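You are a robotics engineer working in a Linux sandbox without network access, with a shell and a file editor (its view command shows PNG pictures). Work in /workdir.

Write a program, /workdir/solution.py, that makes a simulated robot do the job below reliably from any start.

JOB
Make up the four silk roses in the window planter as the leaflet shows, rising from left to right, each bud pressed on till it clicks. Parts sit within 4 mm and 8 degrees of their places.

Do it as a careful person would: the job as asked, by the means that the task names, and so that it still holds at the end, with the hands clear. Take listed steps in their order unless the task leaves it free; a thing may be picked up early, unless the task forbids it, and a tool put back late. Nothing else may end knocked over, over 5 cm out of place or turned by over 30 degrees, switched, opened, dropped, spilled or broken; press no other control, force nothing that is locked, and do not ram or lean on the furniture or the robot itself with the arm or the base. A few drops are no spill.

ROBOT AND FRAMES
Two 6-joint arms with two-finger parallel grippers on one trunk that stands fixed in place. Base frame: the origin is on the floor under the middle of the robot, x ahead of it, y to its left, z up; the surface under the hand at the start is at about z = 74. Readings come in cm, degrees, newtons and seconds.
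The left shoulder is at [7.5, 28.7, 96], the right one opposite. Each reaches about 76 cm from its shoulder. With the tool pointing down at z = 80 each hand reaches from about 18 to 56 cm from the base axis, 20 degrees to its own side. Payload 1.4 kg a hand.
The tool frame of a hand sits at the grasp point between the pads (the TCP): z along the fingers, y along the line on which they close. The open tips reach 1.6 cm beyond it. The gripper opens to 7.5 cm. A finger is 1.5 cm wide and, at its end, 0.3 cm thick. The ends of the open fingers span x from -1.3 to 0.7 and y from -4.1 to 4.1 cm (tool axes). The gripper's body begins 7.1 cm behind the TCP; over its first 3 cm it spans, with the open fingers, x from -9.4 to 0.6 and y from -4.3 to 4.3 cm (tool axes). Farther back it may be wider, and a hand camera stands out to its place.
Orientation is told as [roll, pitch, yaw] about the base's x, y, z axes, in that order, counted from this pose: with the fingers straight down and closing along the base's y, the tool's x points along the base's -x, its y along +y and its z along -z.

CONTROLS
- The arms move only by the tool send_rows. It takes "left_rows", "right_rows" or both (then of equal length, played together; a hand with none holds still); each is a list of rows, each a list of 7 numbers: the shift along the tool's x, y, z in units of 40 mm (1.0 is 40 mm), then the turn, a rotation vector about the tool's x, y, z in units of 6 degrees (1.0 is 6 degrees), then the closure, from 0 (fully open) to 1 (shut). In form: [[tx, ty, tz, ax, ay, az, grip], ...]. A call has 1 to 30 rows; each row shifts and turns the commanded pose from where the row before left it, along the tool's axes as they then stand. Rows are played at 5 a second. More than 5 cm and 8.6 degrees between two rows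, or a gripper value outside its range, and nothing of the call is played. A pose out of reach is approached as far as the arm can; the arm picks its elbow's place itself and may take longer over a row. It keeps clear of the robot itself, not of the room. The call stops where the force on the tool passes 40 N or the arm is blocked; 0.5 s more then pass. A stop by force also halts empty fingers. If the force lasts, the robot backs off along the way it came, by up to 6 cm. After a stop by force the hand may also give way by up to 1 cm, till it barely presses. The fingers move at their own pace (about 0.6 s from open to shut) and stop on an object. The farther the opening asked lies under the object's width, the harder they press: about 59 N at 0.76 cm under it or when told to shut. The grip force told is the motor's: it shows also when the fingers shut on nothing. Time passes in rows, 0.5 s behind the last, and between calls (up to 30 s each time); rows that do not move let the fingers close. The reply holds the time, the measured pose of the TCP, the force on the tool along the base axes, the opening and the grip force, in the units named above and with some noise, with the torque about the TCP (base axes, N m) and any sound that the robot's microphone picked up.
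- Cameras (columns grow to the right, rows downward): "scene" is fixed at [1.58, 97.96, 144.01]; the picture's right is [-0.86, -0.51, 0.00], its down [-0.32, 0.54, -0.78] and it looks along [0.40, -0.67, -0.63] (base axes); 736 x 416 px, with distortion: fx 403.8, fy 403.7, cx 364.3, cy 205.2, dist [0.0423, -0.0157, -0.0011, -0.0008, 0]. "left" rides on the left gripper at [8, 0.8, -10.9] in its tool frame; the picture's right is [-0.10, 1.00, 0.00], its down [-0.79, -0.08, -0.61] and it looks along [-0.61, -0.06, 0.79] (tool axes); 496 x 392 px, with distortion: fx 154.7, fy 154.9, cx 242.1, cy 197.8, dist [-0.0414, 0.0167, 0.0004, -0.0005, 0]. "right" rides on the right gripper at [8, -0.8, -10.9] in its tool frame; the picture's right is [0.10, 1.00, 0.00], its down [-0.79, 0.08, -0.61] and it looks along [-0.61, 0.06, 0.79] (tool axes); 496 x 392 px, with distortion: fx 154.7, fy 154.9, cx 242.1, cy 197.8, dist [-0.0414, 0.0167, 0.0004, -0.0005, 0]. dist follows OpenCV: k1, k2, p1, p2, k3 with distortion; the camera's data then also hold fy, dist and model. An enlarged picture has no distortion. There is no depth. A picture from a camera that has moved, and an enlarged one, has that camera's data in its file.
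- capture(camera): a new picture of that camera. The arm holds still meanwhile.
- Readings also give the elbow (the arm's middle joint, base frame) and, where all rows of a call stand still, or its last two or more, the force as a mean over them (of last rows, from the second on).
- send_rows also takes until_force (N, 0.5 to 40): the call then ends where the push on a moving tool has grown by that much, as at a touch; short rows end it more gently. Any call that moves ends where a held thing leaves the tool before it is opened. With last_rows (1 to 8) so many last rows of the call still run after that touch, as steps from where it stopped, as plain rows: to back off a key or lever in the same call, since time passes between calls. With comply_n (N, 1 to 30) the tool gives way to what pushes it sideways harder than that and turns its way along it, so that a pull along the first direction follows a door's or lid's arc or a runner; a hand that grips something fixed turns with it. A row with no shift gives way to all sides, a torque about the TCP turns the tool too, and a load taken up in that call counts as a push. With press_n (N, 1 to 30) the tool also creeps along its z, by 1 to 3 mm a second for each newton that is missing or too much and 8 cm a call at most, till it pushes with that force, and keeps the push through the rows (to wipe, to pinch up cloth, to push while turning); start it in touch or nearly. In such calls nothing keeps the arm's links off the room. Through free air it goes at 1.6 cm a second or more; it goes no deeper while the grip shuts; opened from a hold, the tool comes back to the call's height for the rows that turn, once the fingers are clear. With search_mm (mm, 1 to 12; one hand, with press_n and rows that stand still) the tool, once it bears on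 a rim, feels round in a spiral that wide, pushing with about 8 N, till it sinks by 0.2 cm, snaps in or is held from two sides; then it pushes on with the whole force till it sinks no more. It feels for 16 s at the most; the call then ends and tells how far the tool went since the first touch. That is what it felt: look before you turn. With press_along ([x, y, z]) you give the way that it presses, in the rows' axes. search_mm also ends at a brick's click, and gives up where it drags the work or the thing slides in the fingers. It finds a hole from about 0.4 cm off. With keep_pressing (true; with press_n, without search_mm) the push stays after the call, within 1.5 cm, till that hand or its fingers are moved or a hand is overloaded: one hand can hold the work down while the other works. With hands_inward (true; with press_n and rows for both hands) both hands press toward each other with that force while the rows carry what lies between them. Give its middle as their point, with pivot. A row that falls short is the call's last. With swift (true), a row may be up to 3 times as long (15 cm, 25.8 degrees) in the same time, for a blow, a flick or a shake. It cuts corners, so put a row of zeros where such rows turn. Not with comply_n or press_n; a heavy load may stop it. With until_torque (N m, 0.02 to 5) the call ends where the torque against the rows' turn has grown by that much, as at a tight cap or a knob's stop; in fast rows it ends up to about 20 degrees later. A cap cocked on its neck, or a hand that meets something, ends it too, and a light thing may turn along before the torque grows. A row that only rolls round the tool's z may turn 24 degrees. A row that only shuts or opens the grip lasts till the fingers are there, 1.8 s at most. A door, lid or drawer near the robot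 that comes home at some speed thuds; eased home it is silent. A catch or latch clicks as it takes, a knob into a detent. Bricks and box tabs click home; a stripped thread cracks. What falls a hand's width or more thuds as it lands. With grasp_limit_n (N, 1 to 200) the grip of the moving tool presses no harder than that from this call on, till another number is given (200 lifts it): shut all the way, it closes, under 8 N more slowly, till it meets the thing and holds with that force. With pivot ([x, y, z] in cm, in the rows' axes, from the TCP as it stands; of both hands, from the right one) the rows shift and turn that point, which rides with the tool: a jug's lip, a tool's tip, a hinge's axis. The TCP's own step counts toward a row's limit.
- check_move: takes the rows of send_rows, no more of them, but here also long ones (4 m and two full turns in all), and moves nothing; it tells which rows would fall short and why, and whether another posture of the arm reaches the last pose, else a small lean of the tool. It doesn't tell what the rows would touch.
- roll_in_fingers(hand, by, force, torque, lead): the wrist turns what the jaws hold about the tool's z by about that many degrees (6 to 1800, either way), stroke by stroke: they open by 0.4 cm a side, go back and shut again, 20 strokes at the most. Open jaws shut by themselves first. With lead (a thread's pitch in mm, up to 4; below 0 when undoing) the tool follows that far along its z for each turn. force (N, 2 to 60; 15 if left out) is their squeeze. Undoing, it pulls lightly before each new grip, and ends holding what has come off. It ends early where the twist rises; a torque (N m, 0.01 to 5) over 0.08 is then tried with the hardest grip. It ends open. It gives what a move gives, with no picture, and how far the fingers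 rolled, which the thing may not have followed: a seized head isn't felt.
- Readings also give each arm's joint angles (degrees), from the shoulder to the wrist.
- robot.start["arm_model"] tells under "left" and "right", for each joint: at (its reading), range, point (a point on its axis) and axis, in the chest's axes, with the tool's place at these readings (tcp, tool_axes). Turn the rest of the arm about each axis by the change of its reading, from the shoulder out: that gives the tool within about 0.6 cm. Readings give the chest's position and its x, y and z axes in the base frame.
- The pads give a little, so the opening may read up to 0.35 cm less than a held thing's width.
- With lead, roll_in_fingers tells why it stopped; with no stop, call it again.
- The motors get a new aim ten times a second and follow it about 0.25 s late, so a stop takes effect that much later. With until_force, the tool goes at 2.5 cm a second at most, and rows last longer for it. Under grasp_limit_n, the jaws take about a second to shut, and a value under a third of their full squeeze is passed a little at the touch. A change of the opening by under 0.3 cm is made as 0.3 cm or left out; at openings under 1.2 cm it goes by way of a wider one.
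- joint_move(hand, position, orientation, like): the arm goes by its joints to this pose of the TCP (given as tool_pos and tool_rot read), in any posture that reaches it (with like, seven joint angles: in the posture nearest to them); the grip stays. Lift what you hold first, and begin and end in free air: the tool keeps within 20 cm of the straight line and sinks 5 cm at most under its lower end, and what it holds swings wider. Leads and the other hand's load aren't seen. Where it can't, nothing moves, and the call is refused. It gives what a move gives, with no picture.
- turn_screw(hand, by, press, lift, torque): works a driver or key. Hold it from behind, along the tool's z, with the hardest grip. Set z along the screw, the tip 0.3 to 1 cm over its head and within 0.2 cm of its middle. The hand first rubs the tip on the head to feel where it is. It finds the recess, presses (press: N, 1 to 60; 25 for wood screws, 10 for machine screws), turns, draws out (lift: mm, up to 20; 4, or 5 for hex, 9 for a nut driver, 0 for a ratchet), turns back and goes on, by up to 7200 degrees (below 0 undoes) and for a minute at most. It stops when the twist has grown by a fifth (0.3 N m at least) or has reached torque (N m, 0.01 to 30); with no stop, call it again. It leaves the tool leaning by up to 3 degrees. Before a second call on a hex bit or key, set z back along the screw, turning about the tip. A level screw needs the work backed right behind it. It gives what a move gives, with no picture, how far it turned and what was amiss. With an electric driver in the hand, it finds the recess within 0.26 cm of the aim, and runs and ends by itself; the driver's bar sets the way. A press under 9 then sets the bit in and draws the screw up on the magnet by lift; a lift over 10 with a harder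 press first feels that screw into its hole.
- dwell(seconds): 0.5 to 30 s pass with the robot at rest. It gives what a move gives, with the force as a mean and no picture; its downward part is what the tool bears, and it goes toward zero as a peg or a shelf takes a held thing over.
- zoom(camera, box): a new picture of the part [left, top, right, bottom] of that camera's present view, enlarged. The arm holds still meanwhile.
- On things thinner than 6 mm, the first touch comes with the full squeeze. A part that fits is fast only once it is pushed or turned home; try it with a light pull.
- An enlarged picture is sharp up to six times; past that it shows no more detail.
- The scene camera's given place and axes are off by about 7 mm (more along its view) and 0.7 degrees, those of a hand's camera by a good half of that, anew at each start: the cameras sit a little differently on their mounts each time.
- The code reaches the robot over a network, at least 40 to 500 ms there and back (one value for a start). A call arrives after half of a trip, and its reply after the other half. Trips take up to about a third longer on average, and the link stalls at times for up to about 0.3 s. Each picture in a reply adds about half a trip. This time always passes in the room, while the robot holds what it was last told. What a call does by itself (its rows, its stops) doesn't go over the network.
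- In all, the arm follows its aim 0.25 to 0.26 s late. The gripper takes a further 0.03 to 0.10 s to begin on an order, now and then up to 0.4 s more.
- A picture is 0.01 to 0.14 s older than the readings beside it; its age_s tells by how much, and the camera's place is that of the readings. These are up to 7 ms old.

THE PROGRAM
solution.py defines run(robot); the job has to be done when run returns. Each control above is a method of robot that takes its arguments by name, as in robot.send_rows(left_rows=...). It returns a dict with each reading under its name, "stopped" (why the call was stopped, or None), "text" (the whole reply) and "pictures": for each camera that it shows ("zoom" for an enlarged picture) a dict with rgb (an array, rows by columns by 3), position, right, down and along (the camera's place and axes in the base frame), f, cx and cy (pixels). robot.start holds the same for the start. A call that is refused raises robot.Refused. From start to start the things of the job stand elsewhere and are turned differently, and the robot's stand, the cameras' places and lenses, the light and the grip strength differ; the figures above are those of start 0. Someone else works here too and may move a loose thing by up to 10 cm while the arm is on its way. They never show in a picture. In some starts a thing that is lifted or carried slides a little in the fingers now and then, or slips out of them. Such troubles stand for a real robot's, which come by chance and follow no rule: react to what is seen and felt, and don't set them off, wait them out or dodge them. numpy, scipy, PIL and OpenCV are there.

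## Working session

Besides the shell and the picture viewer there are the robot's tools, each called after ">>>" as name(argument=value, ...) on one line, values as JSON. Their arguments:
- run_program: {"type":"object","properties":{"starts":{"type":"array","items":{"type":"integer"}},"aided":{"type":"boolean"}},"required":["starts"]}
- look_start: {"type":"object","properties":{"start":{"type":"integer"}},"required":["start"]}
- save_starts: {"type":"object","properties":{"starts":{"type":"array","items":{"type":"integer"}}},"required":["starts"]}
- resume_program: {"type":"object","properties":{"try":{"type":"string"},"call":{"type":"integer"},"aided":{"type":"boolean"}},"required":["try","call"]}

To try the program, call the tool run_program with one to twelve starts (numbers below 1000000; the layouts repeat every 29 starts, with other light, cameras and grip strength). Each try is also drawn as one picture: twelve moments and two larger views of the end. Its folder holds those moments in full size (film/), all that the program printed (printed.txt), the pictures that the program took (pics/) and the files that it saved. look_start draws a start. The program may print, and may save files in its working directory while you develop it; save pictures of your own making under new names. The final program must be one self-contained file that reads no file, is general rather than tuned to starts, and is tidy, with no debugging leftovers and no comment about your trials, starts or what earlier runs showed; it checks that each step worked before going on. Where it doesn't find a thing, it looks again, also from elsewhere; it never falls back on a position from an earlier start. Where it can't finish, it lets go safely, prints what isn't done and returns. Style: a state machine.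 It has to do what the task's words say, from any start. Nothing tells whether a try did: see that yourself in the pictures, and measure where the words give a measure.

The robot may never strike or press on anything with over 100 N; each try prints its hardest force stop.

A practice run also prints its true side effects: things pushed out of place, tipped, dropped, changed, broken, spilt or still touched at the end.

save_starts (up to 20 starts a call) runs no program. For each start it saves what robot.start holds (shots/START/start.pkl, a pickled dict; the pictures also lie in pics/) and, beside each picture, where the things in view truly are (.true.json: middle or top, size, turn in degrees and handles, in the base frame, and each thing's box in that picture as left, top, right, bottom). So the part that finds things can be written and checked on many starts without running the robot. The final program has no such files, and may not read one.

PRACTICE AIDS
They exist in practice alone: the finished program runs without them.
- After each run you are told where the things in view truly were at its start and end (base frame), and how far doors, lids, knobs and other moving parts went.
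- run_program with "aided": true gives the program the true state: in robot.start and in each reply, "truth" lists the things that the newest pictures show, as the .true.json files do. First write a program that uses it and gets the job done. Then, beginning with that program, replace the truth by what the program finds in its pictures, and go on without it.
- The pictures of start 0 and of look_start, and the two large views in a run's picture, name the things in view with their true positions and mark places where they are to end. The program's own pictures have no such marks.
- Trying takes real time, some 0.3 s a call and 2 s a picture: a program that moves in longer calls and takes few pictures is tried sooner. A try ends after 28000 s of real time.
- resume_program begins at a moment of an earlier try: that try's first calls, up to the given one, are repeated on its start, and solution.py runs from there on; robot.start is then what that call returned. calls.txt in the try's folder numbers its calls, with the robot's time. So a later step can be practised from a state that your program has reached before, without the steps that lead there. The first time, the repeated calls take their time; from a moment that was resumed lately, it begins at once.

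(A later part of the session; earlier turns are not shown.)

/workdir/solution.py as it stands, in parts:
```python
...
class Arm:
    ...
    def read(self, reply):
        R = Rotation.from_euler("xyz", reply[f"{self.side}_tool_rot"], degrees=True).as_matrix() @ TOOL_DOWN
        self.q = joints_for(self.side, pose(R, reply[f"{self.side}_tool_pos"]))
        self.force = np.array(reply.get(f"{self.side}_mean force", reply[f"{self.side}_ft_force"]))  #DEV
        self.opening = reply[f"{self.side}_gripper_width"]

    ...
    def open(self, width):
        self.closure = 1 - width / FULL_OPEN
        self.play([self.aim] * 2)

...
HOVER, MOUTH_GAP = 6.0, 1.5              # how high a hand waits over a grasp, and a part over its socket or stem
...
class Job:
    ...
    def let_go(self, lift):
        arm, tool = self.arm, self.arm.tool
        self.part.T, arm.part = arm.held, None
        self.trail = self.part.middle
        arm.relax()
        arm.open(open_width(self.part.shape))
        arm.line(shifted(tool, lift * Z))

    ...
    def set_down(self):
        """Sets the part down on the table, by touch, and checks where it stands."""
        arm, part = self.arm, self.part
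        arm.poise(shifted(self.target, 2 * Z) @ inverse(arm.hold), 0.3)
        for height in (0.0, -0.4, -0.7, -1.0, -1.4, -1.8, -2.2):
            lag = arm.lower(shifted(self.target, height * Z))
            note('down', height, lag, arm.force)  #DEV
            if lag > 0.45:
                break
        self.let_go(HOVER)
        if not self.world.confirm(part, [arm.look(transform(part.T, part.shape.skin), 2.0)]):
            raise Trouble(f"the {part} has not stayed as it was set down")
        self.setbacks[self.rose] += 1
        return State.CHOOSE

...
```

```bash
cd /workdir && cat dev/harness.py build.sh
```

```text
# ---- dev harness ----
import pickle as _pk, traceback as _tb, time as _time, io as _io, base64 as _b64, re as _re, zlib as _zl
np.set_printoptions(precision=2,suppress=True,linewidth=220)
class Rec:
    def __init__(s,robot,n=0): s.robot=robot;s.start=robot.start;s.Refused=robot.Refused;s.n=n;s.f=open('rec.pkl','wb');s.t=robot.start.get('time',0);_pk.dump(('start',{},robot.start),s.f)
    def __getattr__(s,name):
        def call(**kw):
            r=getattr(s.robot,name)(**kw);s.n+=1;s.t=r.get('time',s.t)
            if r.get('stopped') or 'out of reach' in r['text']: note('STOP',r['text'][:260])
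            if name!='zoom' or KEEP_PICS: _pk.dump((name,kw,r),s.f);s.f.flush()
            if name!='zoom' and _snd(r['text']): note('SOUND',_snd(r['text']))
            return r
        return call
def _snd(t): return ' '.join(l for l in t.splitlines() if _re.search('sound|heard|click|thud|crack',l.lower()))[:150]
def sound(arm): return ''
def _fmt(a):
    if isinstance(a,Fit): return f'<{a.agreement:.2f} '+' '.join(f'{f:.1f}/{s:.1f}' for f,s in zip(a.found,a.sought))+f' d{a.doubt:.2f} #{getattr(a,"pic","")}>'
    return f'{a:.2f}' if isinstance(a,float) else str(a)
def note(*a):
    for x in a:
        if isinstance(x,Fit) and not hasattr(x,'pic'):
            _G['k']=x.pic=_G.get('k',0)+1
            pieces,views=x.used
            if views: cv2.imwrite(f'f{x.pic}.jpg',np.hstack([_draw(v,pieces,x.T,f'{x.pic} {a[0]}') for v in views[:4]]),[cv2.IMWRITE_JPEG_QUALITY,92])
    _G['log'].write(' '.join(map(_fmt,a))+'\n');_G['log'].flush()
def print(*a): note('PRINT',*a)
def _draw(v,pieces,T,title,size=300):
    P=transform(T,np.concatenate([p.points for p in pieces]));c=(P.min(0)+P.max(0))/2;r=norm(P-c).max()*1.1+1
    s=size/2/(r*v.f/max(v.depth(c),1));p=v.project(c);up=unit(v.project(c+0.3*Z+0.02*X)-p);R=np.array([[-up[1],up[0]],[-up[0],-up[1]]])*s
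    A=np.c_[R,size/2-R@p];src=v.rgb[...,::-1].copy();h=v.labels==HIDDEN;src[h,0]=np.minimum(src[h,0],225)+30
    im=cv2.warpAffine(src,A,(size,size),flags=cv2.INTER_CUBIC);im=(255*(im/255.)**.7).astype(np.uint8)
    for q in v.project(outline(v,pieces,T)[0])@A[:,:2].T+A[:,2]:
        x,y=np.rint(q).astype(int)
        if 0<=x<size and 0<=y<size: im[y,x]=(255,255,255) if (x+y)%2 else (0,0,255)
    cv2.putText(im,title,(2,12),0,.45,(255,0,0));return im
_fit=fit_outline
def fit_outline(pieces,T,views,*a,**k):
    f=_fit(pieces,T,views,*a,**k);f.used=pieces,views;return f
_G={};KEEP_PICS=True;RESUME=None;STOP=None
_SH=STEMS+[SPRIG,CALYX,RING,BUD]
_CL={c.__name__:c for c in (Job,Arm,ArmModel,World,Planner,Part,Block)}
def _freeze(job):
    objs=[];ids={}
    class P(_pk.Pickler):
        def persistent_id(s,o):
            if isinstance(o,Rec): return ('robot',0)
            if isinstance(o,Shape): return ('shape',_SH.index(o))
            if isinstance(o,State): return ('state',o.name)
            if type(o).__name__ in _CL:
                if id(o) not in ids: ids[id(o)]=len(objs);objs.append(o)
                return ('obj',ids[id(o)])
    out=[];objs.append(job);ids[id(job)]=0
    for o in objs:
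        b=_io.BytesIO();P(b).dump({k:v for k,v in o.__dict__.items() if k!='dbg'});out.append((type(o).__name__,b.getvalue()))
    return _zl.compress(_pk.dumps(out))
def _thaw(data,robot):
    data=_pk.loads(_zl.decompress(data));objs=[object.__new__(_CL[n]) for n,_ in data]
    class U(_pk.Unpickler):
        def persistent_load(s,p): return {'robot':lambda i:robot,'shape':_SH.__getitem__,'state':State.__getitem__,'obj':objs.__getitem__}[p[0]](p[1])
    for o,(_,b) in zip(objs,data): o.__dict__.update(U(_io.BytesIO(b)).load())
    return objs[0]
class _Stop(Exception): pass
def checkpoint(job):
    r=job.robot;done=sum(p.rose is not None for p in job.world.parts)
    note(f'== {job.state.name} call {r.n} t {r.t:.0f} cpu {_time.process_time():.0f} done {done}')
    _pk.dump((r.n,job.state.name,_freeze(job)),_G['st']);_G['st'].flush()
    if STOP and STOP(job,done): raise _Stop
def run(robot):
    _G['log']=open('log.txt','w');_G['st']=open('states.pkl','wb');job=None
    try:
        if RESUME: job=_thaw(_b64.b64decode(RESUME[1]),Rec(robot,RESUME[0]));patch(job)
        else: job=Job(Rec(robot))
        job.run()
    except _Stop: note('stopped by harness')
    except Exception: note('CRASH',_tb.format_exc())
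    note('END done',sum(p.rose is not None for p in job.world.parts),'t',job.robot.t,'cpu',_time.process_time())
def patch(job): pass
#!/bin/bash
# build.sh            -> dev/core.py (library for offline tests), solution.py (with logging harness + extra files)
# build.sh final      -> clean solution.py
cd /workdir; (cat src/*.py; echo 'def note(*a): pass'; echo 'def checkpoint(*a): pass') > dev/core.py
if [ "$1" = final ]; then cat src/*.py | grep -v '#DEV' > solution.py; else cat src/*.py dev/harness.py "$@" > solution.py; fi
```

```bash
cd /workdir && python - <<'E'
import sys;sys.path.insert(0,'dev');from ed import *
sub(80,'''        for height in (0.0, -0.4, -0.7, -1.0, -1.4, -1.8, -2.2):''','''        for height in (-0.3, -0.6, -0.9, -1.3, -1.7, -2.2):''')
sub(80,'''            if lag > 0.45:
                break
        self.let_go(HOVER)''','''            if lag > 0.9 or 0.45 < lag < 0.3 - height:
                break
        self.let_go(HOVER)''')
E
./build.sh && python -c "import ast;ast.parse(open('solution.py').read())" && cat src/50_world.py
```

```text
# ---------------------------------------------------------------------------------------------
# The map of the table
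# ---------------------------------------------------------------------------------------------

class Block:
    """A box, from low to high in the frame T."""

    def __init__(self, T, low, high):
        self.T, self.low, self.high = T, np.array(low, float), np.array(high, float)
        self.corners = transform(T, corners(low, high))

    def distance(self, points):
        beyond = abs(transform(inverse(self.T), points) - (self.low + self.high) / 2) - (self.high - self.low) / 2
        return norm(np.maximum(beyond, 0)) + np.minimum(beyond.max(-1), 0)

    def crossed(self, starts, ends):
        """Whether the lines from starts to ends pass through it."""
        starts, ends = transform(inverse(self.T), starts), transform(inverse(self.T), ends)
        a, b = ((side - starts) / (ends - starts + 1e-9) for side in (self.low, self.high))
        return np.maximum(np.minimum(a, b).max(-1), 0) < np.minimum(np.maximum(a, b).min(-1), 1)


@dataclass(eq=False)
class Part:
    shape: Shape
    colour: int
    T: np.ndarray = None                 # None while it is lost or in a hand
    rose: int = None                     # which rose it is part of, once it sits there

    def __str__(self):
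        return COLOUR_NAMES[self.colour] + self.shape.name

    @property
    def middle(self):
        return transform(self.T, self.shape.middle)

    def pieces(self):
        return self.shape.pieces(self.colour)


STANDING = [1e-4, 1e-4, 0.3, 0.6, 0.6, 0.3]                        # spreads for fit_outline
LEANING = [1.5 * DEG, 1.5 * DEG, 1e-4, 0.5, 0.5, 0.15]
ANYHOW = [0.4, 0.4, 0.4, 0.6, 0.6, 0.6]
RESTARTS = [about(1, np.pi), *(about(axis, angle * DEG) for angle in (30, -30) for axis in range(3)), about(1, np.pi)]
ROBOT_BLOCKS = [Block(np.eye(4), [-20, -42, 0], [16.5, 43, 88]), Block(np.eye(4), [-12, -8, 0], [8, 8, 200])]


def colour_share(labels, colour):
    """For labels (views by places), how far the views agree that each place has the colour."""
    yes = (labels == colour).sum(0)
    no = ((labels == PLAIN) | (labels == WOOD) & (colour != WOOD)).sum(0)
    return yes / (yes + 1.5 * no + 0.8) * (yes > 1)


def plan_view(views, z, cell, low=WORK_LOW, high=WORK_HIGH):
    """A grid over the table at height z, and each view's labels on it."""
    x, y = np.meshgrid(*(np.arange(a, b, cell) for a, b in zip(low, high)), indexing="ij")
    grid = np.stack([x, y, np.full(x.shape, z)], -1)
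    labels = np.full((len(views), *x.shape), HIDDEN, np.uint8)
    for view, own in zip(views, labels):
        to_camera = view.T[:3, :3].T @ np.array([cell * Y, cell * X, grid[0, 0] - view.eye]).T
        warped = cv2.warpPerspective(view.labels, view.K @ to_camera, x.shape[::-1], borderValue=HIDDEN,
                                     flags=cv2.INTER_NEAREST | cv2.WARP_INVERSE_MAP)
        depth = x * view.T[0, 2] + y * view.T[1, 2] + view.depth(z * Z)
        np.copyto(own, warped, where=(depth > 2) & (depth < 62))
    return grid, labels


def match_figure(share, grid, centres, half):
    """Finds rectangles of these half sizes and centres, in a row from left to right, in a plan view.

    Returns how well they stand out and their pose on the table.
    """
    cell = norm(grid[1, 0] - grid[0, 0])
    steps = np.arange(-int(15 / cell), int(15 / cell) + 1) * cell
    offsets = np.stack(np.meshgrid(steps, steps, indexing="ij"), -1)
    best = -1, None
    for R in about(2, np.arange(-150, -29, 2) * DEG):
        beyond = np.min([np.maximum(*(abs(offsets @ R[:2, :2] - centre) - half).T).T for centre in centres], 0)
        inside, border = np.clip(0.5 - beyond / cell, 0, 1), (beyond > 0) & (beyond < 1.2)
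        kernel = (inside / inside.sum() - 0.6 * border / border.sum()).astype(np.float32)
        scores = cv2.filter2D(share.astype(np.float32) ** 2, -1, kernel, borderType=cv2.BORDER_REPLICATE)
        if scores.max() > best[0]:
            best = scores.max(), pose(R, [*grid.reshape(-1, 3)[scores.argmax(), :2], TABLE_Z])
    return best


def best_views(views, point, count):
    """Views that show the point large, from directions that differ."""
    views = [view for view in views if view.label_at(point) != HIDDEN]
    merit = np.array([view.f ** 0.5 / norm(point - view.eye) for view in views])
    chosen = []
    while len(chosen) < min(count, len(views)):
        chosen.append(views[merit.argmax()])
        merit[merit.argmax()] = -1
        merit *= [min(0.3 + angle_between(view.eye - point, chosen[-1].eye - point), 1) for view in views]
    return chosen


def guess_poses(shape, anchors, share, grid):
    """A few unlike poses, each with its score, in which the shape just fills the places that have its colour."""
    cell, origin = norm(grid[1, 0, 0] - grid[0, 0, 0]), grid[0, 0, 0]
    turns, anchor = shape.attitudes(), shape.body[0].mean(0)
    strides = np.array(share.strides) // share.itemsize
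    inside, outside = (np.rint((points - anchor) @ turns.swapaxes(1, 2) / cell).astype(int) @ strides
                       for points in (shape.marrow, shape.halo))
    scores = np.array([share.take(inside + index, mode="clip").mean(1)
                       - share.take(outside + index, mode="clip").mean(1) / 2
                       for index in np.rint((anchors - origin) / cell).astype(int) @ strides])
    lowest = anchors[:, 2:] + (turns[:, 2] @ (shape.skin - anchor).T).min(1) - TABLE_Z
    scores *= (lowest > -0.6) & (lowest < PLANTER_HEIGHT + 0.5)
    poses, scores, guesses = pose(turns, anchors[scores.argmax(0)] - turns @ anchor), scores.max(0), []
    for kind in (turns[:, 2, 2] > 0.999, turns[:, 2, 2] < -0.999, True, True, True):
        best = (scores * kind).argmax()
        guesses.append((scores[best], shape, poses[best]))
        scores = scores * (angle_between(turns[:, :, 2], turns[best, :, 2]) > 35 * DEG)
    return guesses


class World:
    """Where things are."""

    def __init__(self):
        self.parts = [Part(shape, GREEN) for shape in STEMS + [SPRIG] * 4 + [CALYX] * 4]
        self.parts += [Part(shape, colour) for shape in (RING, BUD) for colour in ROSE_COLOURS]
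        self.planter = self.rack = self.leaflet = self.table = None
        self.planter_sure, self.trays = False, []

    @property
    def mapped(self):
        return bool(self.planter and self.rack and self.leaflet)

    def placed(self, but=()):
        return [part for part in self.parts if part.T is not None and part not in but]

    def rose(self, index):
        """The parts that sit on this rose, from the stem up."""
        return [part for part in self.parts if part.rose == index]

    def mouth(self, index):
        """Where the rose's next part goes in or on: the rim of its socket, or the tip of its stem."""
        height = STEMS[index].height - SOCKET_DEPTH if self.rose(index) else 0
        return self.planter.T @ pose(np.eye(3), SOCKETS[index] + height * Z)

    def perch(self, part):
        """The rose on which a loose part hangs, if any."""
        return next((index for index in range(4) if norm((part.T - self.mouth(index))[:2, 3]) < 1
                     and part.T[2, 2] > 0.9), None)

    def set_planter(self, T):
        for part in self.placed():
            if part.rose is not None:
                part.T = T @ inverse(self.planter.T) @ part.T
        self.planter = Block(T, [*-PLANTER_HALF, 0], [*PLANTER_HALF, PLANTER_HEIGHT])
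        self.planter_sure = True

    def clearance(self, points, but=(), far=8.0, table=True):
        """How far the points are from the table and all that is on it, up to far."""
        flat = points.reshape(-1, 3)
        gaps = np.minimum(flat[:, 2] - TABLE_Z * table, far)
        for block in (self.planter, self.rack, self.leaflet, *self.trays, *ROBOT_BLOCKS):
            near = ((flat > block.corners.min(0) - far) & (flat < block.corners.max(0) + far)).all(1)
            gaps[near] = np.minimum(gaps[near], block.distance(flat[near]))
        skins = [transform(part.T, part.shape.skin) for part in self.placed(but)]
        if skins:
            gaps = np.minimum(gaps, cKDTree(np.concatenate(skins)).query(flat, eps=0.03, distance_upper_bound=far)[0])
        return gaps.reshape(points.shape[:-1])

    def clean(self, view, points, colours, but=(), around=1.0):
        """The view without what hides the points, or has one of the colours and lies behind them."""
        middle = points.mean(0)
        sight, size = middle - view.eye, norm(points - middle).max()
        cover = [block.corners for block in (self.planter, self.rack, *self.trays)
                 if block.crossed(view.eye, points + 0.3 * Z).any()]
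        behind = [(GREEN, self.planter.corners[1::2])]
        behind += [(YELLOW, transform(self.planter.T, rim.points)) for rim in SOCKET_RIMS]
        for part in self.placed(but):
            line = part.middle - view.eye
            if angle_between(line, sight) < part.shape.extent / norm(line) + (size + around) / norm(sight):
                pieces = [transform(part.T, piece.points) for piece in part.pieces()]
                cover += pieces if norm(line) < norm(sight) else []
                behind += [(part.colour, piece) for piece in pieces]
        view = view.without(cover)
        for colour in set(colours):
            view.hide([piece for own, piece in behind if own == colour], spare=list(set(colours) - {colour}))
        return view

    def find_room(self):
        """The table surely reaches over all that lies between the things on it."""
        feet = [block.corners[::2] for block in (self.planter, self.rack, *self.trays)]
        hull = cv2.convexHull(np.vstack(feet + [part.middle for part in self.placed()])[:, :2].astype(np.float32))
        spots = lattice([*WORK_LOW, TABLE_Z], [*WORK_HIGH, TABLE_Z], 1.5)
        self.table = spots[[cv2.pointPolygonTest(hull, spot[:2], True) > 1.5 for spot in spots]]

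    def free_spots(self, part, count):
        """Bare places on the table, first those that both arms reach well."""
        room = self.clearance(self.table + Z, [part], far=9.0, table=False)
        reach = np.max([norm((self.table - shoulder)[:, :2]) for shoulder in SHOULDER.values()], 0)
        merit, spots = room - 0.25 * np.maximum(reach - 46, 0), []
        for _ in range(count):
            spots.append(self.table[merit.argmax()])
            merit = merit - np.maximum(9 - norm(self.table - spots[-1]), 0)
        return spots

    def find_leaflet(self, spots):
        """The leaflet leans back by 30 degrees; most spots that the pictures share lie on its print."""
        spots = spots[(spots[:, 2] > TABLE_Z + 2) & (spots[:, 0] > 45)] - TABLE_Z * Z
        best = 0
        for R in about(2, np.arange(-45, 45, 0.5) * DEG) @ about(1, 30 * DEG):
            local = spots @ R
            depth = np.median(local[:, 0])
            flat = abs(local[:, 0] - depth) < 0.5
            if flat.sum() > max(best, 40):
                best, across = flat.sum(), local[flat, 1]
                across = max((across[abs(across - y) < 21] for y in np.median(across) + np.arange(-15, 16)), key=len)
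                right, left = np.percentile(across, [0.5, 99.5])
                half = max(left - right, 82 - (left - right)) / 2
                foot = R @ [depth, (left + right) / 2, depth * np.tan(30 * DEG)] + TABLE_Z * Z
                self.leaflet = Block(pose(R, foot), [-0.2, -half, -1], [8, half, 35])

    def find_rack(self, views):
        """Finds the rack by the row of stems in it."""
        layers = [plan_view(views, TABLE_Z + z, 0.25) for z in (4.5, 5.5, 6.5, 8, 10)]
        share = np.mean([colour_share(labels, GREEN) for _, labels in layers], 0)
        score, T = match_figure(share, layers[0][0], RACK_HOLES[:, :2], 0.3)
        if score > 0.08:
            self.rack = Block(T, [*-RACK_HALF, 0], [*RACK_HALF, RACK_HEIGHT])

    def find_trays(self, views):
        grid, labels = plan_view(views, TABLE_Z + TRAY_HEIGHT, 0.3)
        share, self.trays = colour_share(labels, WOOD), []
        for half in TRAY_HALVES:
            for block in (self.rack, *self.trays):
                share[block.distance(grid) < 0.4] = 0
            score, T = match_figure(share, grid, [0], half)
            if score > 0.3:
                self.trays.append(Block(T, [*-half - 0.1, 0], [*half + 0.1, TRAY_HEIGHT]))

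    def find_planter(self, views):
        """Finds the planter by its four brass sockets."""
        grid, labels = plan_view(views, TABLE_Z + PLANTER_HEIGHT, 0.3)
        brass = colour_share(np.where(labels == GREEN, PLAIN, labels), YELLOW)
        _, T = match_figure(brass, grid, SOCKETS[:, :2], 0.85)
        near = {view for socket in transform(T, SOCKETS[::3]) for view in best_views(views, socket, 4)}
        fit = fit_outline(SOCKET_RIMS, T, [view.with_brass() for view in views if view in near], STANDING, slack=0.8)
        note('planter', fit, fit.T[:3, 3])  #DEV
        if fit.agreement > 0.45:
            self.set_planter(fit.T)

    def confirm_planter(self, view):
        """Puts the planter's place in doubt if the view shows that its sockets aren't there."""
        view = self.clean(view, transform(self.planter.T, SOCKETS), []).with_brass()
        fit = locate(SOCKET_RIMS, self.planter.T, view, reach=0.8)
        note('planter there', fit)  #DEV
        if fit.sought[0] > 6 and fit.agreement < 0.2 and view.f > 7 * norm(self.planter.T[:3, 3] - view.eye):
            self.planter_sure = False
        return self.planter_sure

    def find_stems(self, views, lost):
        """Finds which of the lost stems stands in which hole of the rack."""
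        fits = []
        holes = transform(self.rack.T, RACK_HOLES)
        for k, hole in enumerate(holes):
            if all(norm(part.T[:3, 3] - hole) > 1.5 for part in self.placed()):
                line = hole + np.outer([4, 12, 19], Z)
                others = [lathe([(0.6, 0), (0.7, STEMS[-1].height)]) + other for other in np.delete(holes, k, 0)]
                near = [self.clean(view, line, [GREEN]).without(others) for view in best_views(views, line[1], 6)]
                fits.append([fit_outline(above(stem.pieces(), RACK_HEIGHT), pose(np.eye(3), hole), near, LEANING)
                             for stem in lost])
        order = max(itertools.permutations(fits, len(lost)), default=[],
                    key=lambda rows: sum(row[k].merit for k, row in enumerate(rows)))
        for k, row in enumerate(order):
            if row[k].agreement > 0.35:
                lost[k].T = row[k].T

    def find_parts(self, views, parts):
        """Looks in the views for these lost parts."""
        if stems := [part for part in parts if part.shape in STEMS]:
            self.find_stems(views, stems)
        for colour in (GREEN, *ROSE_COLOURS):
            lost = [part for part in parts if part.T is None and part.colour == colour]
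            for spot in self.unexplained(views, colour) if lost else ():
                while lost and self.recognise(views, spot, lost):
                    lost = [part for part in lost if part.T is None]

    def unexplained(self, views, colour):
        """Places where the views agree on the colour, though nothing known lies there."""
        known = [transform(part.T, piece.points) for part in self.placed() for piece in part.pieces()]
        views = [view.without([self.planter.corners, self.rack.corners, *known]) for view in views]
        share = 0
        for height in (0.5, 1.1, 2.0, 3.0, 5.7, 7.0):
            grid, labels = plan_view(views, TABLE_Z + height, 0.35)
            share = np.maximum(share, colour_share(labels, colour) * (self.leaflet.distance(grid) > 0.8))
        share = ndimage.gaussian_filter(share, 0.7)
        peaks = (share > 0.42) & (share == ndimage.maximum_filter(share, 13))
        spots = []
        for spot in grid[peaks][np.argsort(-share[peaks])]:
            if all(norm(spot - other) > 2.5 for other in spots):
                spots.append(spot)
        return spots[:24]

    def recognise(self, views, spot, lost):
        """Tries the lost parts (all of one colour) in every attitude near the spot, and places the best."""
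        colour, cell = lost[0].colour, 0.3
        shapes = list(dict.fromkeys(part.shape for part in lost))
        foot = np.r_[spot[:2], TABLE_Z + 0.6]
        views = [self.clean(view, np.array([foot + 3 * Z, foot + 8 * Z]), [colour], around=4)
                 for view in best_views(views, foot + 2 * Z, 10)]
        views = [view for view in views if not self.planter.crossed(view.eye, foot)]
        extent = max(shape.extent for shape in shapes)
        low, high = spot[:2] - 1.5 * extent - 2.5, spot[:2] + 1.5 * extent + 2.5
        bold = [view.thickened(colour, 0.18 * view.f / view.depth(foot)) for view in views]
        layers = [plan_view(bold, TABLE_Z + z, cell, low, high) for z in np.arange(-0.6, 2 * extent + 6, cell)]
        grid = np.stack([places for places, _ in layers], 2)
        share = ndimage.gaussian_filter(np.stack([colour_share(labels, colour) for _, labels in layers], 2), 0.5)
        near = share * (norm(grid[..., :2] - spot[:2]) < 2.5)
        solid = grid[near > max(0.4, 0.8 * near.max())]
        if len(solid) < 3:
            return False
        guesses = [guess for shape in shapes for guess in guess_poses(shape, thinned(solid, 90), share, grid)]
        enough = max(0.25, 0.8 * max(score for score, _, _ in guesses))
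        fits = [(self.fit_loose(shape, colour, T, views[:5]), shape) for score, shape, T in guesses if score > enough]
        for turn in RESTARTS if fits else ():
            fit, shape = max(fits, key=lambda pair: pair[0].merit)
            turned = fit.T @ pose(turn, shape.middle - turn @ shape.middle)
            fits.append((self.fit_loose(shape, colour, turned, views[:5]), shape))
            if fit.agreement > 0.8:
                break
        fits = [(fit, shape) for fit, shape in fits if fit.agreement > 0.6 and fit.doubt < 0.15
                and abs(self.clearance(transform(fit.T, shape.skin)).min()) < 0.7]
        if fits:
            fit, shape = max(fits, key=lambda pair: pair[0].merit)
            part = next(part for part in lost if part.shape is shape)
            part.T = fit.T
            note('found', part, part.middle, angle_between(part.T[:3, 2], Z) / DEG, fit)  #DEV
        return bool(fits)

    def fit_loose(self, shape, colour, T, views, but=()):
        """Fits a part that lies about; one that is nearly upright is taken to stand if it fits as well so."""
        views = [self.clean(view, transform(T, shape.marrow), [colour], but) for view in views]
        fit = fit_outline(shape.pieces(colour), T, views, ANYHOW, slack=min(0.2 * shape.extent, 0.8), steps=9)
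        if shape not in STEMS and angle_between(fit.T[:3, 2], Z) < 12 * DEG:
            R = swing(fit.T[:3, 2], Z) @ fit.T[:3, :3]
            upright = pose(R, transform(fit.T, shape.middle) - shape.middle)
            standing = fit_outline(shape.pieces(colour), upright, views, STANDING, slack=0.2, steps=3)
            if standing.agreement > fit.agreement - 0.06:
                return standing
        return fit

    def confirm(self, part, views):
        """Measures a loose part's pose anew, or forgets it if the last view shows that the part isn't there."""
        points = transform(part.T, part.shape.marrow)
        views = [self.clean(view, points, [part.colour], [part]) for view in views]
        tilt = 0.12 if angle_between(part.T[:3, 2], Z) > 8 * DEG else 1.5 * DEG
        fit = fit_outline(part.pieces(), part.T, views, [tilt, tilt, 0.2, 0.3, 0.3, 0.17], slack=0.7)
        note('confirm', fit, transform(fit.T, part.shape.middle) - part.middle)  #DEV
        part.T = fit.T if fit.found[-1] > 0.5 * fit.sought[-1] - 1 else None
        return part.T is not None

    def rose_offset(self, index, part, T, views):
        """How far the rose is from its place on the map, if the part is at T; None if the views don't tell."""
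        rose, pieces = [own for own in self.rose(index) if own is not part], part.shape.pieces(part.colour, T)
        base = [piece for own in rose for piece in own.shape.pieces(own.colour, own.T)]
        mouth = self.mouth(index)[:3, 3]
        part_views = [self.clean(view, transform(T, part.shape.marrow), [part.colour], [part]) for view in views]
        if rose:
            base = above(base, mouth[2] - SPIKE - 0.7)
            views = [self.clean(view, np.array([mouth, mouth - SPIKE * Z]), [own.colour for own in rose], [part, *rose])
                     for view in views]
        else:
            base = [replace(SOCKET_RIMS[index], points=transform(self.planter.T, SOCKET_RIMS[index].points))]
            views = [self.clean(view, mouth[None], [], [part]).with_brass() for view in views]
        return offset_between(pieces, part_views, base,
                              [view.without([piece.points for piece in above(pieces, TABLE_Z + PLANTER_HEIGHT)])
                               for view in views])
```

>>> run_program(starts=[0,1,3,4,6,8])

```text
start 0: the program ran to its end; ended at 1764 s after 842 calls; force stops 0; side effects: none; picture: runs/014_start0/film.png
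truly, at the start (base frame, cm): window planter middle [47.2, 25.2, 76.5], turned -91.0 degrees; short rose stem middle [50.6, 57.8, 81.4], turned -93.0 degrees; leaf sprig middle [36.5, 61.0, 77.2], turned -90.0 degrees; rose calyx middle [24.8, 14.8, 74.8], turned -109.0 degrees; yellow petal ring middle [47.3, -15.2, 75.2], turned -15.0 degrees; middle rose stem middle [51.0, 66.8, 82.4], turned -93.0 degrees; leaf sprig middle [29.6, 52.5, 75.0], turned 43.0 degrees; rose calyx middle [29.1, 44.3, 74.8], turned -94.0 degrees; pink petal ring middle [41.2, 1.7, 75.2], turned 161.0 degrees; tall rose stem middle [50.4, 53.3, 83.4], turned -93.0 degrees; leaf sprig middle [59.3, 57.5, 76.0], turned -145.0 degrees; rose calyx middle [57.4, 8.0, 74.8], turned 92.0 degrees; red petal ring middle [65.4, 0.5, 75.2], turned 109.0 degrees; tallest rose stem middle [50.8, 62.3, 84.4], turned -93.0 degrees; leaf sprig middle [38.1, 70.9, 76.0], turned -128.0 degrees; rose calyx middle [22.7, -9.7, 74.8], turned -5.0 degrees
truly, at the end (base frame, cm): window planter middle [47.2, 25.2, 76.5], turned -91.0 degrees; short rose stem middle [47.4, 37.2, 82.0], turned -123.0 degrees; leaf sprig middle [47.4, 37.2, 83.2], turned -41.0 degrees; rose calyx middle [47.4, 29.2, 88.0], turned -2.0 degrees; yellow petal ring middle [47.5, 37.2, 88.0], turned 20.0 degrees; middle rose stem middle [47.2, 29.2, 83.0], turned -103.0 degrees; leaf sprig middle [47.0, 13.2, 89.2], turned -41.0 degrees; rose calyx middle [47.2, 21.1, 90.0], turned -87.0 degrees; pink petal ring middle [47.3, 29.2, 90.0], turned 180.0 degrees; tall rose stem middle [47.1, 21.2, 84.0], turned -137.0 degrees; leaf sprig middle [47.1, 21.2, 87.2], turned 126.0 degrees; rose calyx middle [47.5, 37.4, 86.0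], turned 83.0 degrees; red petal ring middle [47.2, 21.2, 92.0], turned 59.0 degrees; tallest rose stem middle [47.0, 13.2, 85.0], turned -160.0 degrees; leaf sprig middle [47.3, 29.2, 85.2], turned 138.0 degrees; rose calyx middle [47.1, 13.1, 92.0], turned -85.0 degrees

start 1: the program ran to its end; ended at 2198 s after 1013 calls; force stops 0; side effects: none; picture: runs/014_start1/film.png
truly, at the start (base frame, cm): window planter middle [46.0, 23.8, 76.5], turned -94.0 degrees; short rose stem middle [56.1, 50.5, 81.4], turned -86.0 degrees; leaf sprig middle [24.9, 53.3, 76.0], turned 43.0 degrees; rose calyx middle [25.2, 5.1, 74.8], turned -77.0 degrees; yellow petal ring middle [58.1, -3.9, 75.2], turned 25.0 degrees; middle rose stem middle [55.4, 59.4, 82.4], turned -86.0 degrees; leaf sprig middle [51.2, 48.2, 75.0], turned 8.0 degrees; rose calyx middle [36.9, 13.2, 74.8], turned -92.0 degrees; pink petal ring middle [48.4, -19.0, 75.2], turned -126.0 degrees; tall rose stem middle [56.5, 46.0, 83.4], turned -86.0 degrees; leaf sprig middle [36.5, 71.1, 76.0], turned -90.0 degrees; rose calyx middle [46.3, 2.7, 74.8], turned -68.0 degrees; red petal ring middle [61.5, 17.3, 75.2], turned 165.0 degrees; tallest rose stem middle [55.8, 54.9, 84.4], turned -86.0 degrees; leaf sprig middle [55.7, 34.5, 76.0], turned 178.0 degrees; rose calyx middle [34.6, 46.4, 74.8], turned -49.0 degrees
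truly, at the end (base frame, cm): window planter middle [46.0, 23.8, 76.5], turned -94.0 degrees; short rose stem middle [47.0, 35.7, 82.0], turned -107.0 degrees; leaf sprig middle [45.8, 19.8, 87.2], turned -48.0 degrees; rose calyx middle [47.2, 35.8, 86.0], turned 30.0 degrees; yellow petal ring middle [47.0, 35.7, 88.0], turned 84.0 degrees; leaf sprig middle [45.1, 11.8, 89.2], turned 136.0 degrees; rose calyx middle [46.3, 27.6, 88.0], turned -113.0 degrees; pink petal ring middle [46.4, 27.7, 90.0], turned -107.0 degrees; tall rose stem middle [45.8, 19.8, 84.0], turned -122.0 degrees; leaf sprig middle [47.0, 35.7, 83.2], turned 120.0 degrees; rose calyx middle [45.9, 19.6, 90.0], turned -76.0 degrees; red petal ring middle [45.8, 19.8, 92.0], turned -158.0 degrees; tallest rose stem middle [45.2, 11.8, 85.0], turned -131.0 degrees; leaf sprig middle [46.4, 27.7, 85.2], turned 136.0 degrees; rose calyx middle [45.3, 11.7, 92.0], turned -36.0 degrees; purple petal ring middle [45.2, 11.8, 94.0], turned -25.0 degrees

start 3: the program ran to its end; ended at 2342 s after 1265 calls; force stops 0; side effects: none; picture: runs/014_start3/film.png
truly, at the start (base frame, cm): window planter middle [41.9, 19.8, 76.5], turned -91.0 degrees; short rose stem middle [44.3, 48.6, 81.4], turned -79.0 degrees; leaf sprig middle [21.7, 62.4, 76.0], turned 111.0 degrees; rose calyx middle [18.4, -0.7, 74.8], turned 143.0 degrees; yellow petal ring middle [51.9, -1.6, 75.2], turned -78.0 degrees; middle rose stem middle [42.6, 57.5, 82.4], turned -79.0 degrees; leaf sprig middle [52.5, 28.8, 76.0], turned 89.0 degrees; rose calyx middle [20.5, 16.0, 74.8], turned -152.0 degrees; pink petal ring middle [54.9, -25.5, 75.2], turned -1.0 degrees; tall rose stem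 middle [45.2, 44.2, 83.4], turned -79.0 degrees; leaf sprig middle [43.0, 67.8, 76.0], turned 1.0 degrees; rose calyx middle [19.7, 6.8, 74.8], turned 111.0 degrees; red petal ring middle [22.0, -27.0, 75.2], turned -4.0 degrees; tallest rose stem middle [43.5, 53.1, 84.4], turned -79.0 degrees; leaf sprig middle [54.2, 48.1, 76.0], turned 160.0 degrees; rose calyx middle [32.4, 8.9, 74.8], turned -27.0 degrees
truly, at the end (base frame, cm): window planter middle [41.9, 19.8, 76.5], turned -91.0 degrees; short rose stem middle [42.1, 31.8, 82.0], turned -40.0 degrees; leaf sprig middle [41.8, 15.8, 87.2], turned -42.0 degrees; rose calyx middle [22.7, -9.3, 74.8], turned 174.0 degrees; yellow petal ring middle [51.9, -1.6, 75.2], turned -78.0 degrees; middle rose stem middle [41.9, 23.8, 83.0], turned -98.0 degrees; leaf sprig middle [42.2, 31.7, 83.2], turned 138.0 degrees; rose calyx middle [41.9, 24.0, 88.0], turned 109.0 degrees; pink petal ring middle [54.9, -25.5, 75.2], turned -1.0 degrees; tall rose stem middle [41.8, 15.8, 84.0], turned -121.0 degrees; leaf sprig middle [41.6, 7.7, 89.2], turned -41.0 degrees; rose calyx middle [41.8, 15.7, 90.0], turned -76.0 degrees; red petal ring middle [22.0, -27.0, 75.2], turned -4.0 degrees; tallest rose stem middle [41.6, 7.8, 85.0], turned -144.0 degrees; leaf sprig middle [42.0, 23.7, 85.2], turned 138.0 degrees; rose calyx middle [42.3, 31.6, 86.0], turned -54.0 degrees

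start 4: the program ran to its end; ended at 2059 s after 838 calls; force stops 0; side effects: none; picture: runs/014_start4/film.png
truly, at the start (base frame, cm): window planter middle [52.6, 20.3, 76.5], turned 89.0 degrees; short rose stem middle [46.1, 53.0, 81.4], turned -92.0 degrees; leaf sprig middle [25.9, 57.6, 76.0], turned 147.0 degrees; rose calyx middle [23.9, 3.7, 74.8], turned 118.0 degrees; yellow petal ring middle [59.1, -7.6, 75.2], turned 43.0 degrees; middle rose stem middle [46.4, 62.0, 82.4], turned -92.0 degrees; leaf sprig middle [59.3, 58.8, 76.0], turned 178.0 degrees; rose calyx middle [23.3, 45.8, 74.8], turned 165.0 degrees; pink petal ring middle [42.6, -21.8, 75.2], turned -29.0 degrees; tall rose stem middle [45.9, 48.5, 83.4], turned -92.0 degrees; leaf sprig middle [43.6, 23.8, 76.0], turned -23.0 degrees; rose calyx middle [24.2, 19.2, 74.8], turned 155.0 degrees; red petal ring middle [55.2, -22.1, 75.2], turned -57.0 degrees; tallest rose stem middle [46.3, 57.5, 84.4], turned -92.0 degrees; leaf sprig middle [39.0, 67.3, 76.0], turned -11.0 degrees; rose calyx middle [35.6, 24.2, 76.0], turned 101.0 degrees
truly, at the end (base frame, cm): window planter middle [52.6, 20.3, 76.5], turned 89.0 degrees; leaf sprig middle [52.6, 16.3, 87.2], turned 135.0 degrees; rose calyx middle [52.6, 24.2, 88.0], turned -121.0 degrees; yellow petal ring middle [52.9, 32.3, 88.0], turned 94.0 degrees; middle rose stem middle [52.8, 24.3, 83.0], turned -126.0 degrees; leaf sprig middle [52.4, 8.3, 89.2], turned 132.0 degrees; rose calyx middle [52.7, 16.3, 90.0], turned 20.0 degrees; pink petal ring middle [52.8, 24.3, 90.0], turned 15.0 degrees; tall rose stem middle [52.6, 16.3, 84.0], turned -138.0 degrees; leaf sprig middle [52.8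, 24.3, 85.2], turned -45.0 degrees; rose calyx middle [52.3, 8.2, 92.0], turned -139.0 degrees; red petal ring middle [52.5, 16.3, 92.0], turned 133.0 degrees; tallest rose stem middle [52.4, 8.3, 85.0], turned -169.0 degrees; leaf sprig middle [52.9, 32.3, 83.2], turned -41.0 degrees; rose calyx middle [52.8, 32.3, 86.0], turned 166.0 degrees; purple petal ring middle [52.4, 8.3, 94.0], turned -113.0 degrees

start 6: the program ran to its end; ended at 1717 s after 855 calls; force stops 0; side effects: none; picture: runs/014_start6/film.png
truly, at the start (base frame, cm): window planter middle [45.9, 25.4, 76.5], turned -98.0 degrees; short rose stem middle [47.3, 52.2, 81.4], turned -82.0 degrees; leaf sprig middle [27.0, 52.8, 76.0], turned -10.0 degrees; rose calyx middle [27.0, 44.0, 74.8], turned 2.0 degrees; yellow petal ring middle [58.0, -20.3, 75.2], turned -118.0 degrees; middle rose stem middle [46.1, 61.1, 82.4], turned -82.0 degrees; leaf sprig middle [44.8, 69.5, 76.0], turned -98.0 degrees; rose calyx middle [23.4, 13.7, 74.8], turned -23.0 degrees; pink petal ring middle [47.8, -11.9, 75.2], turned 116.0 degrees; tall rose stem middle [48.0, 47.7, 83.4], turned -82.0 degrees; leaf sprig middle [59.6, 53.2, 76.0], turned 68.0 degrees; rose calyx middle [59.1, 33.8, 74.8], turned 8.0 degrees; red petal ring middle [48.7, -21.2, 75.2], turned -69.0 degrees; tallest rose stem middle [46.7, 56.6, 84.4], turned -82.0 degrees; leaf sprig middle [29.0, 68.3, 76.0], turned -93.0 degrees; rose calyx middle [55.6, 21.9, 74.8], turned -5.0 degrees
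truly, at the end (base frame, cm): window planter middle [45.9, 25.4, 76.5], turned -98.0 degrees; short rose stem middle [47.6, 37.3, 82.0], turned -93.0 degrees; leaf sprig middle [46.5, 29.4, 85.2], turned -57.0 degrees; rose calyx middle [47.7, 37.5, 86.0], turned 54.0 degrees; yellow petal ring middle [47.6, 37.3, 88.0], turned -12.0 degrees; middle rose stem middle [46.4, 29.4, 83.0], turned -115.0 degrees; leaf sprig middle [45.4, 21.4, 87.2], turned 132.0 degrees; rose calyx middle [46.5, 29.5, 88.0], turned 67.0 degrees; pink petal ring middle [46.4, 29.4, 90.0], turned -173.0 degrees; tall rose stem middle [45.4, 21.4, 84.0], turned -121.0 degrees; leaf sprig middle [44.3, 13.6, 89.2], turned -48.0 degrees; rose calyx middle [44.2, 13.7, 92.0], turned 125.0 degrees; red petal ring middle [45.3, 21.4, 92.0], turned 28.0 degrees; tallest rose stem middle [44.2, 13.6, 85.0], turned -144.0 degrees; leaf sprig middle [47.6, 37.3, 83.2], turned 133.0 degrees; rose calyx middle [45.3, 21.3, 90.0], turned -116.0 degrees

start 8: the program ran to its end; ended at 1001 s after 519 calls; force stops 0; side effects: none; picture: runs/014_start8/film.png
truly, at the start (base frame, cm): window planter middle [41.0, 25.0, 76.5], turned -90.0 degrees; short rose stem middle [48.3, 53.6, 81.4], turned -98.0 degrees; leaf sprig middle [50.5, 71.5, 76.0], turned -13.0 degrees; rose calyx middle [23.1, 49.0, 74.8], turned -78.0 degrees; yellow petal ring middle [58.3, 3.2, 75.2], turned 52.0 degrees; middle rose stem middle [49.6, 62.5, 82.4], turned -98.0 degrees; leaf sprig middle [38.8, 60.2, 76.0], turned -5.0 degrees; rose calyx middle [20.9, 37.9, 76.0], turned -73.0 degrees; pink petal ring middle [43.1, 0.9, 75.2], turned -110.0 degrees; tall rose stem middle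 [47.7, 49.1, 83.4], turned -98.0 degrees; leaf sprig middle [33.6, 39.3, 76.0], turned -2.0 degrees; rose calyx middle [33.7, 16.9, 74.8], turned 82.0 degrees; red petal ring middle [32.1, -26.9, 75.2], turned -132.0 degrees; tallest rose stem middle [49.0, 58.0, 84.4], turned -98.0 degrees; leaf sprig middle [56.4, 52.1, 76.0], turned 9.0 degrees; rose calyx middle [49.9, 28.3, 74.8], turned -135.0 degrees
truly, at the end (base frame, cm): window planter middle [41.0, 25.0, 76.5], turned -90.0 degrees; short rose stem middle [41.0, 37.0, 82.0], turned -54.0 degrees; leaf sprig middle [40.9, 12.9, 89.2], turned -33.0 degrees; rose calyx middle [41.1, 20.8, 90.0], turned -60.0 degrees; yellow petal ring middle [58.3, 3.2, 75.2], turned 52.0 degrees; middle rose stem middle [41.0, 29.0, 83.0], turned -166.0 degrees; leaf sprig middle [41.0, 37.0, 83.2], turned -41.0 degrees; rose calyx middle [48.5, 6.2, 75.1], turned 6.0 degrees; pink petal ring middle [43.1, 0.9, 75.2], turned -110.0 degrees; tall rose stem middle [41.0, 21.0, 84.0], turned -141.0 degrees; leaf sprig middle [41.0, 21.0, 87.2], turned -40.0 degrees; rose calyx middle [41.2, 28.9, 88.0], turned -12.0 degrees; red petal ring middle [32.1, -26.9, 75.2], turned -132.0 degrees; tallest rose stem middle [40.9, 12.9, 85.0], turned -159.0 degrees; leaf sprig middle [41.0, 29.0, 85.2], turned -42.0 degrees; rose calyx middle [40.9, 37.1, 86.0], turned 157.0 degrees
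```

```bash
cd /workdir; grep -E "PRINT|STOP|CRASH|END|SOUND" runs/014*/log.txt | cut -c1-220
```

```text
runs/014_start0/log.txt:STOP time: 590.2
runs/014_start0/log.txt:PRINT pick: the left arm was stopped: out of reach
runs/014_start0/log.txt:PRINT pick: the hand doesn't get down to the yellow bud
runs/014_start0/log.txt:PRINT pick: the hand doesn't get down to the yellow bud
runs/014_start0/log.txt:STOP time: 1271.8
runs/014_start0/log.txt:PRINT pick: the right arm was stopped: out of reach
runs/014_start0/log.txt:PRINT pick: the yellow bud is no longer where it was
runs/014_start0/log.txt:SOUND heard: snap
runs/014_start0/log.txt:PRINT thread: the red bud is caught 1.3 cm above its seat
runs/014_start0/log.txt:PRINT thread: the red bud is caught 1.2 cm above its seat
runs/014_start0/log.txt:SOUND heard: snap
runs/014_start0/log.txt:SOUND heard: snap
runs/014_start0/log.txt:SOUND heard: snap
runs/014_start0/log.txt:PRINT All four roses are made up.
runs/014_start0/log.txt:END done 20 t 1764.30 cpu 114.01
runs/014_start1/log.txt:PRINT thread: the short stem is caught 3.5 cm above its seat
runs/014_start1/log.txt:PRINT pick: the leaf sprig is no longer where it was
runs/014_start1/log.txt:PRINT pick: the leaf sprig is no longer where it was
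runs/014_start1/log.txt:PRINT pick: the leaf sprig is no longer where it was
runs/014_start1/log.txt:PRINT aim: the calyx doesn't show in the hand
runs/014_start1/log.txt:PRINT thread: the yellow bud is caught 1.2 cm above its seat
runs/014_start1/log.txt:SOUND heard: snap
runs/014_start1/log.txt:STOP time: 1605.3
runs/014_start1/log.txt:PRINT press: the right arm was stopped: stopped in row 4 (right hand): the arm was blocked; the commanded pose is now the measured one
runs/014_start1/log.txt:STOP time: 1647.6
runs/014_start1/log.txt:PRINT press: the right arm was stopped: stopped in row 4 (right hand): the arm was blocked; the commanded pose is now the measured one
runs/014_start1/log.txt:STOP time: 1695.0
runs/014_start1/log.txt:PRINT press: the right arm was stopped: stopped in row 4 (right hand): the arm was blocked; the commanded pose is now the measured one
runs/014_start1/log.txt:PRINT pick: the red bud is no longer where it was
runs/014_start1/log.txt:STOP time: 1826.5
runs/014_start1/log.txt:PRINT set_down: the left arm was stopped: stopped in row 7 (left hand): the held thing left the tool; the commanded pose is now the measured one
runs/014_start1/log.txt:SOUND heard: snap
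runs/014_start1/log.txt:SOUND heard: snap
runs/014_start1/log.txt:PRINT thread: the pink bud is caught 1.4 cm above its seat
runs/014_start1/log.txt:PRINT thread: the pink bud is caught 1.4 cm above its seat
runs/014_start1/log.txt:SOUND heard: snap
runs/014_start1/log.txt:PRINT All four roses are made up.
runs/014_start1/log.txt:END done 20 t 2197.90 cpu 127.95
runs/014_start3/log.txt:STOP time: 752.5
runs/014_start3/log.txt:PRINT pick: the left arm was stopped: out of reach
runs/014_start3/log.txt:PRINT aim: the place for the calyx doesn't show
runs/014_start3/log.txt:PRINT aim: the calyx doesn't show in the hand
runs/014_start3/log.txt:PRINT check: the calyx doesn't show on its seat
runs/014_start3/log.txt:PRINT check: the calyx doesn't show on its seat
runs/014_start3/log.txt:PRINT check: the calyx doesn't show on its seat
runs/014_start3/log.txt:PRINT check: the calyx doesn't show on its seat
runs/014_start3/log.txt:STOP time: 1080.5
runs/014_start3/log.txt:PRINT pick: the left arm was stopped: out of reach
runs/014_start3/log.txt:STOP time: 1282.1
runs/014_start3/log.txt:PRINT pick: the left arm was stopped: out of reach
runs/014_start3/log.txt:STOP time: 1460.3
runs/014_start3/log.txt:PRINT pick: the left arm was stopped: out of reach
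runs/014_start3/log.txt:STOP time: 1654.8
runs/014_start3/log.txt:PRINT pick: the left arm was stopped: out of reach
runs/014_start3/log.txt:STOP time: 1842.2
runs/014_start3/log.txt:PRINT pick: the left arm was stopped: out of reach
runs/014_start3/log.txt:STOP time: 1848.2
runs/014_start3/log.txt:PRINT pick: the left arm was stopped: out of reach
runs/014_start3/log.txt:STOP time: 2107.3
runs/014_start3/log.txt:PRINT pick: the left arm was stopped: out of reach
runs/014_start3/log.txt:STOP time: 2327.5
runs/014_start3/log.txt:PRINT pick: the left arm was stopped: out of reach
runs/014_start3/log.txt:PRINT Not fitted: calyx, calyx, yellow petal ring, pink petal ring, red petal ring, violet petal ring, yellow bud, pink bud, red bud, violet bud.
runs/014_start3/log.txt:END done 10 t 2342.00 cpu 134.94
runs/014_start4/log.txt:PRINT aim: the calyx doesn't show in the hand
runs/014_start4/log.txt:PRINT aim: the calyx doesn't show in the hand
runs/014_start4/log.txt:SOUND heard: snap
runs/014_start4/log.txt:SOUND heard: snap
runs/014_start4/log.txt:PRINT thread: the red bud is caught 1.2 cm above its seat
runs/014_start4/log.txt:PRINT thread: the red bud is caught 1.3 cm above its seat
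runs/014_start4/log.txt:PRINT thread: the red bud is caught 1.2 cm above its seat
runs/014_start4/log.txt:PRINT thread: the violet bud is caught 1.2 cm above its seat
runs/014_start4/log.txt:PRINT thread: the violet bud is caught 1.2 cm above its seat
runs/014_start4/log.txt:SOUND heard: snap
runs/014_start4/log.txt:SOUND heard: snap
runs/014_start4/log.txt:PRINT All four roses are made up.
runs/014_start4/log.txt:END done 20 t 2059.00 cpu 73.05
runs/014_start6/log.txt:PRINT pick: the fingers have missed the calyx
runs/014_start6/log.txt:PRINT aim: the calyx doesn't show in the hand
runs/014_start6/log.txt:PRINT pick: the fingers have missed the calyx
runs/014_start6/log.txt:PRINT pick: the calyx is no longer where it was
runs/014_start6/log.txt:PRINT pick: the yellow petal ring is no longer where it was
runs/014_start6/log.txt:SOUND heard: snap
runs/014_start6/log.txt:PRINT thread: the pink bud is caught 1.2 cm above its seat
runs/014_start6/log.txt:SOUND heard: snap
runs/014_start6/log.txt:SOUND heard: snap
runs/014_start6/log.txt:SOUND heard: snap
runs/014_start6/log.txt:PRINT All four roses are made up.
runs/014_start6/log.txt:END done 20 t 1716.90 cpu 89.56
runs/014_start8/log.txt:STOP time: 806.9
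runs/014_start8/log.txt:PRINT pick: the left arm was stopped: out of reach
runs/014_start8/log.txt:STOP time: 818.3
runs/014_start8/log.txt:PRINT pick: the left arm was stopped: out of reach
runs/014_start8/log.txt:PRINT pick: the calyx doesn't show in the hand
runs/014_start8/log.txt:PRINT aim: the calyx doesn't show in the hand
runs/014_start8/log.txt:PRINT aim: the calyx doesn't show in the hand
runs/014_start8/log.txt:STOP time: 929.6
runs/014_start8/log.txt:PRINT pick: the left arm was stopped: stopped in row 4 (left hand): the held thing left the tool; the commanded pose is now the measured one
runs/014_start8/log.txt:PRINT pick: the calyx is no longer where it was
runs/014_start8/log.txt:PRINT Not fitted: calyx, yellow petal ring, pink petal ring, red petal ring, violet petal ring, yellow bud, pink bud, red bud, violet bud.
runs/014_start8/log.txt:END done 11 t 1000.90 cpu 63.99
```

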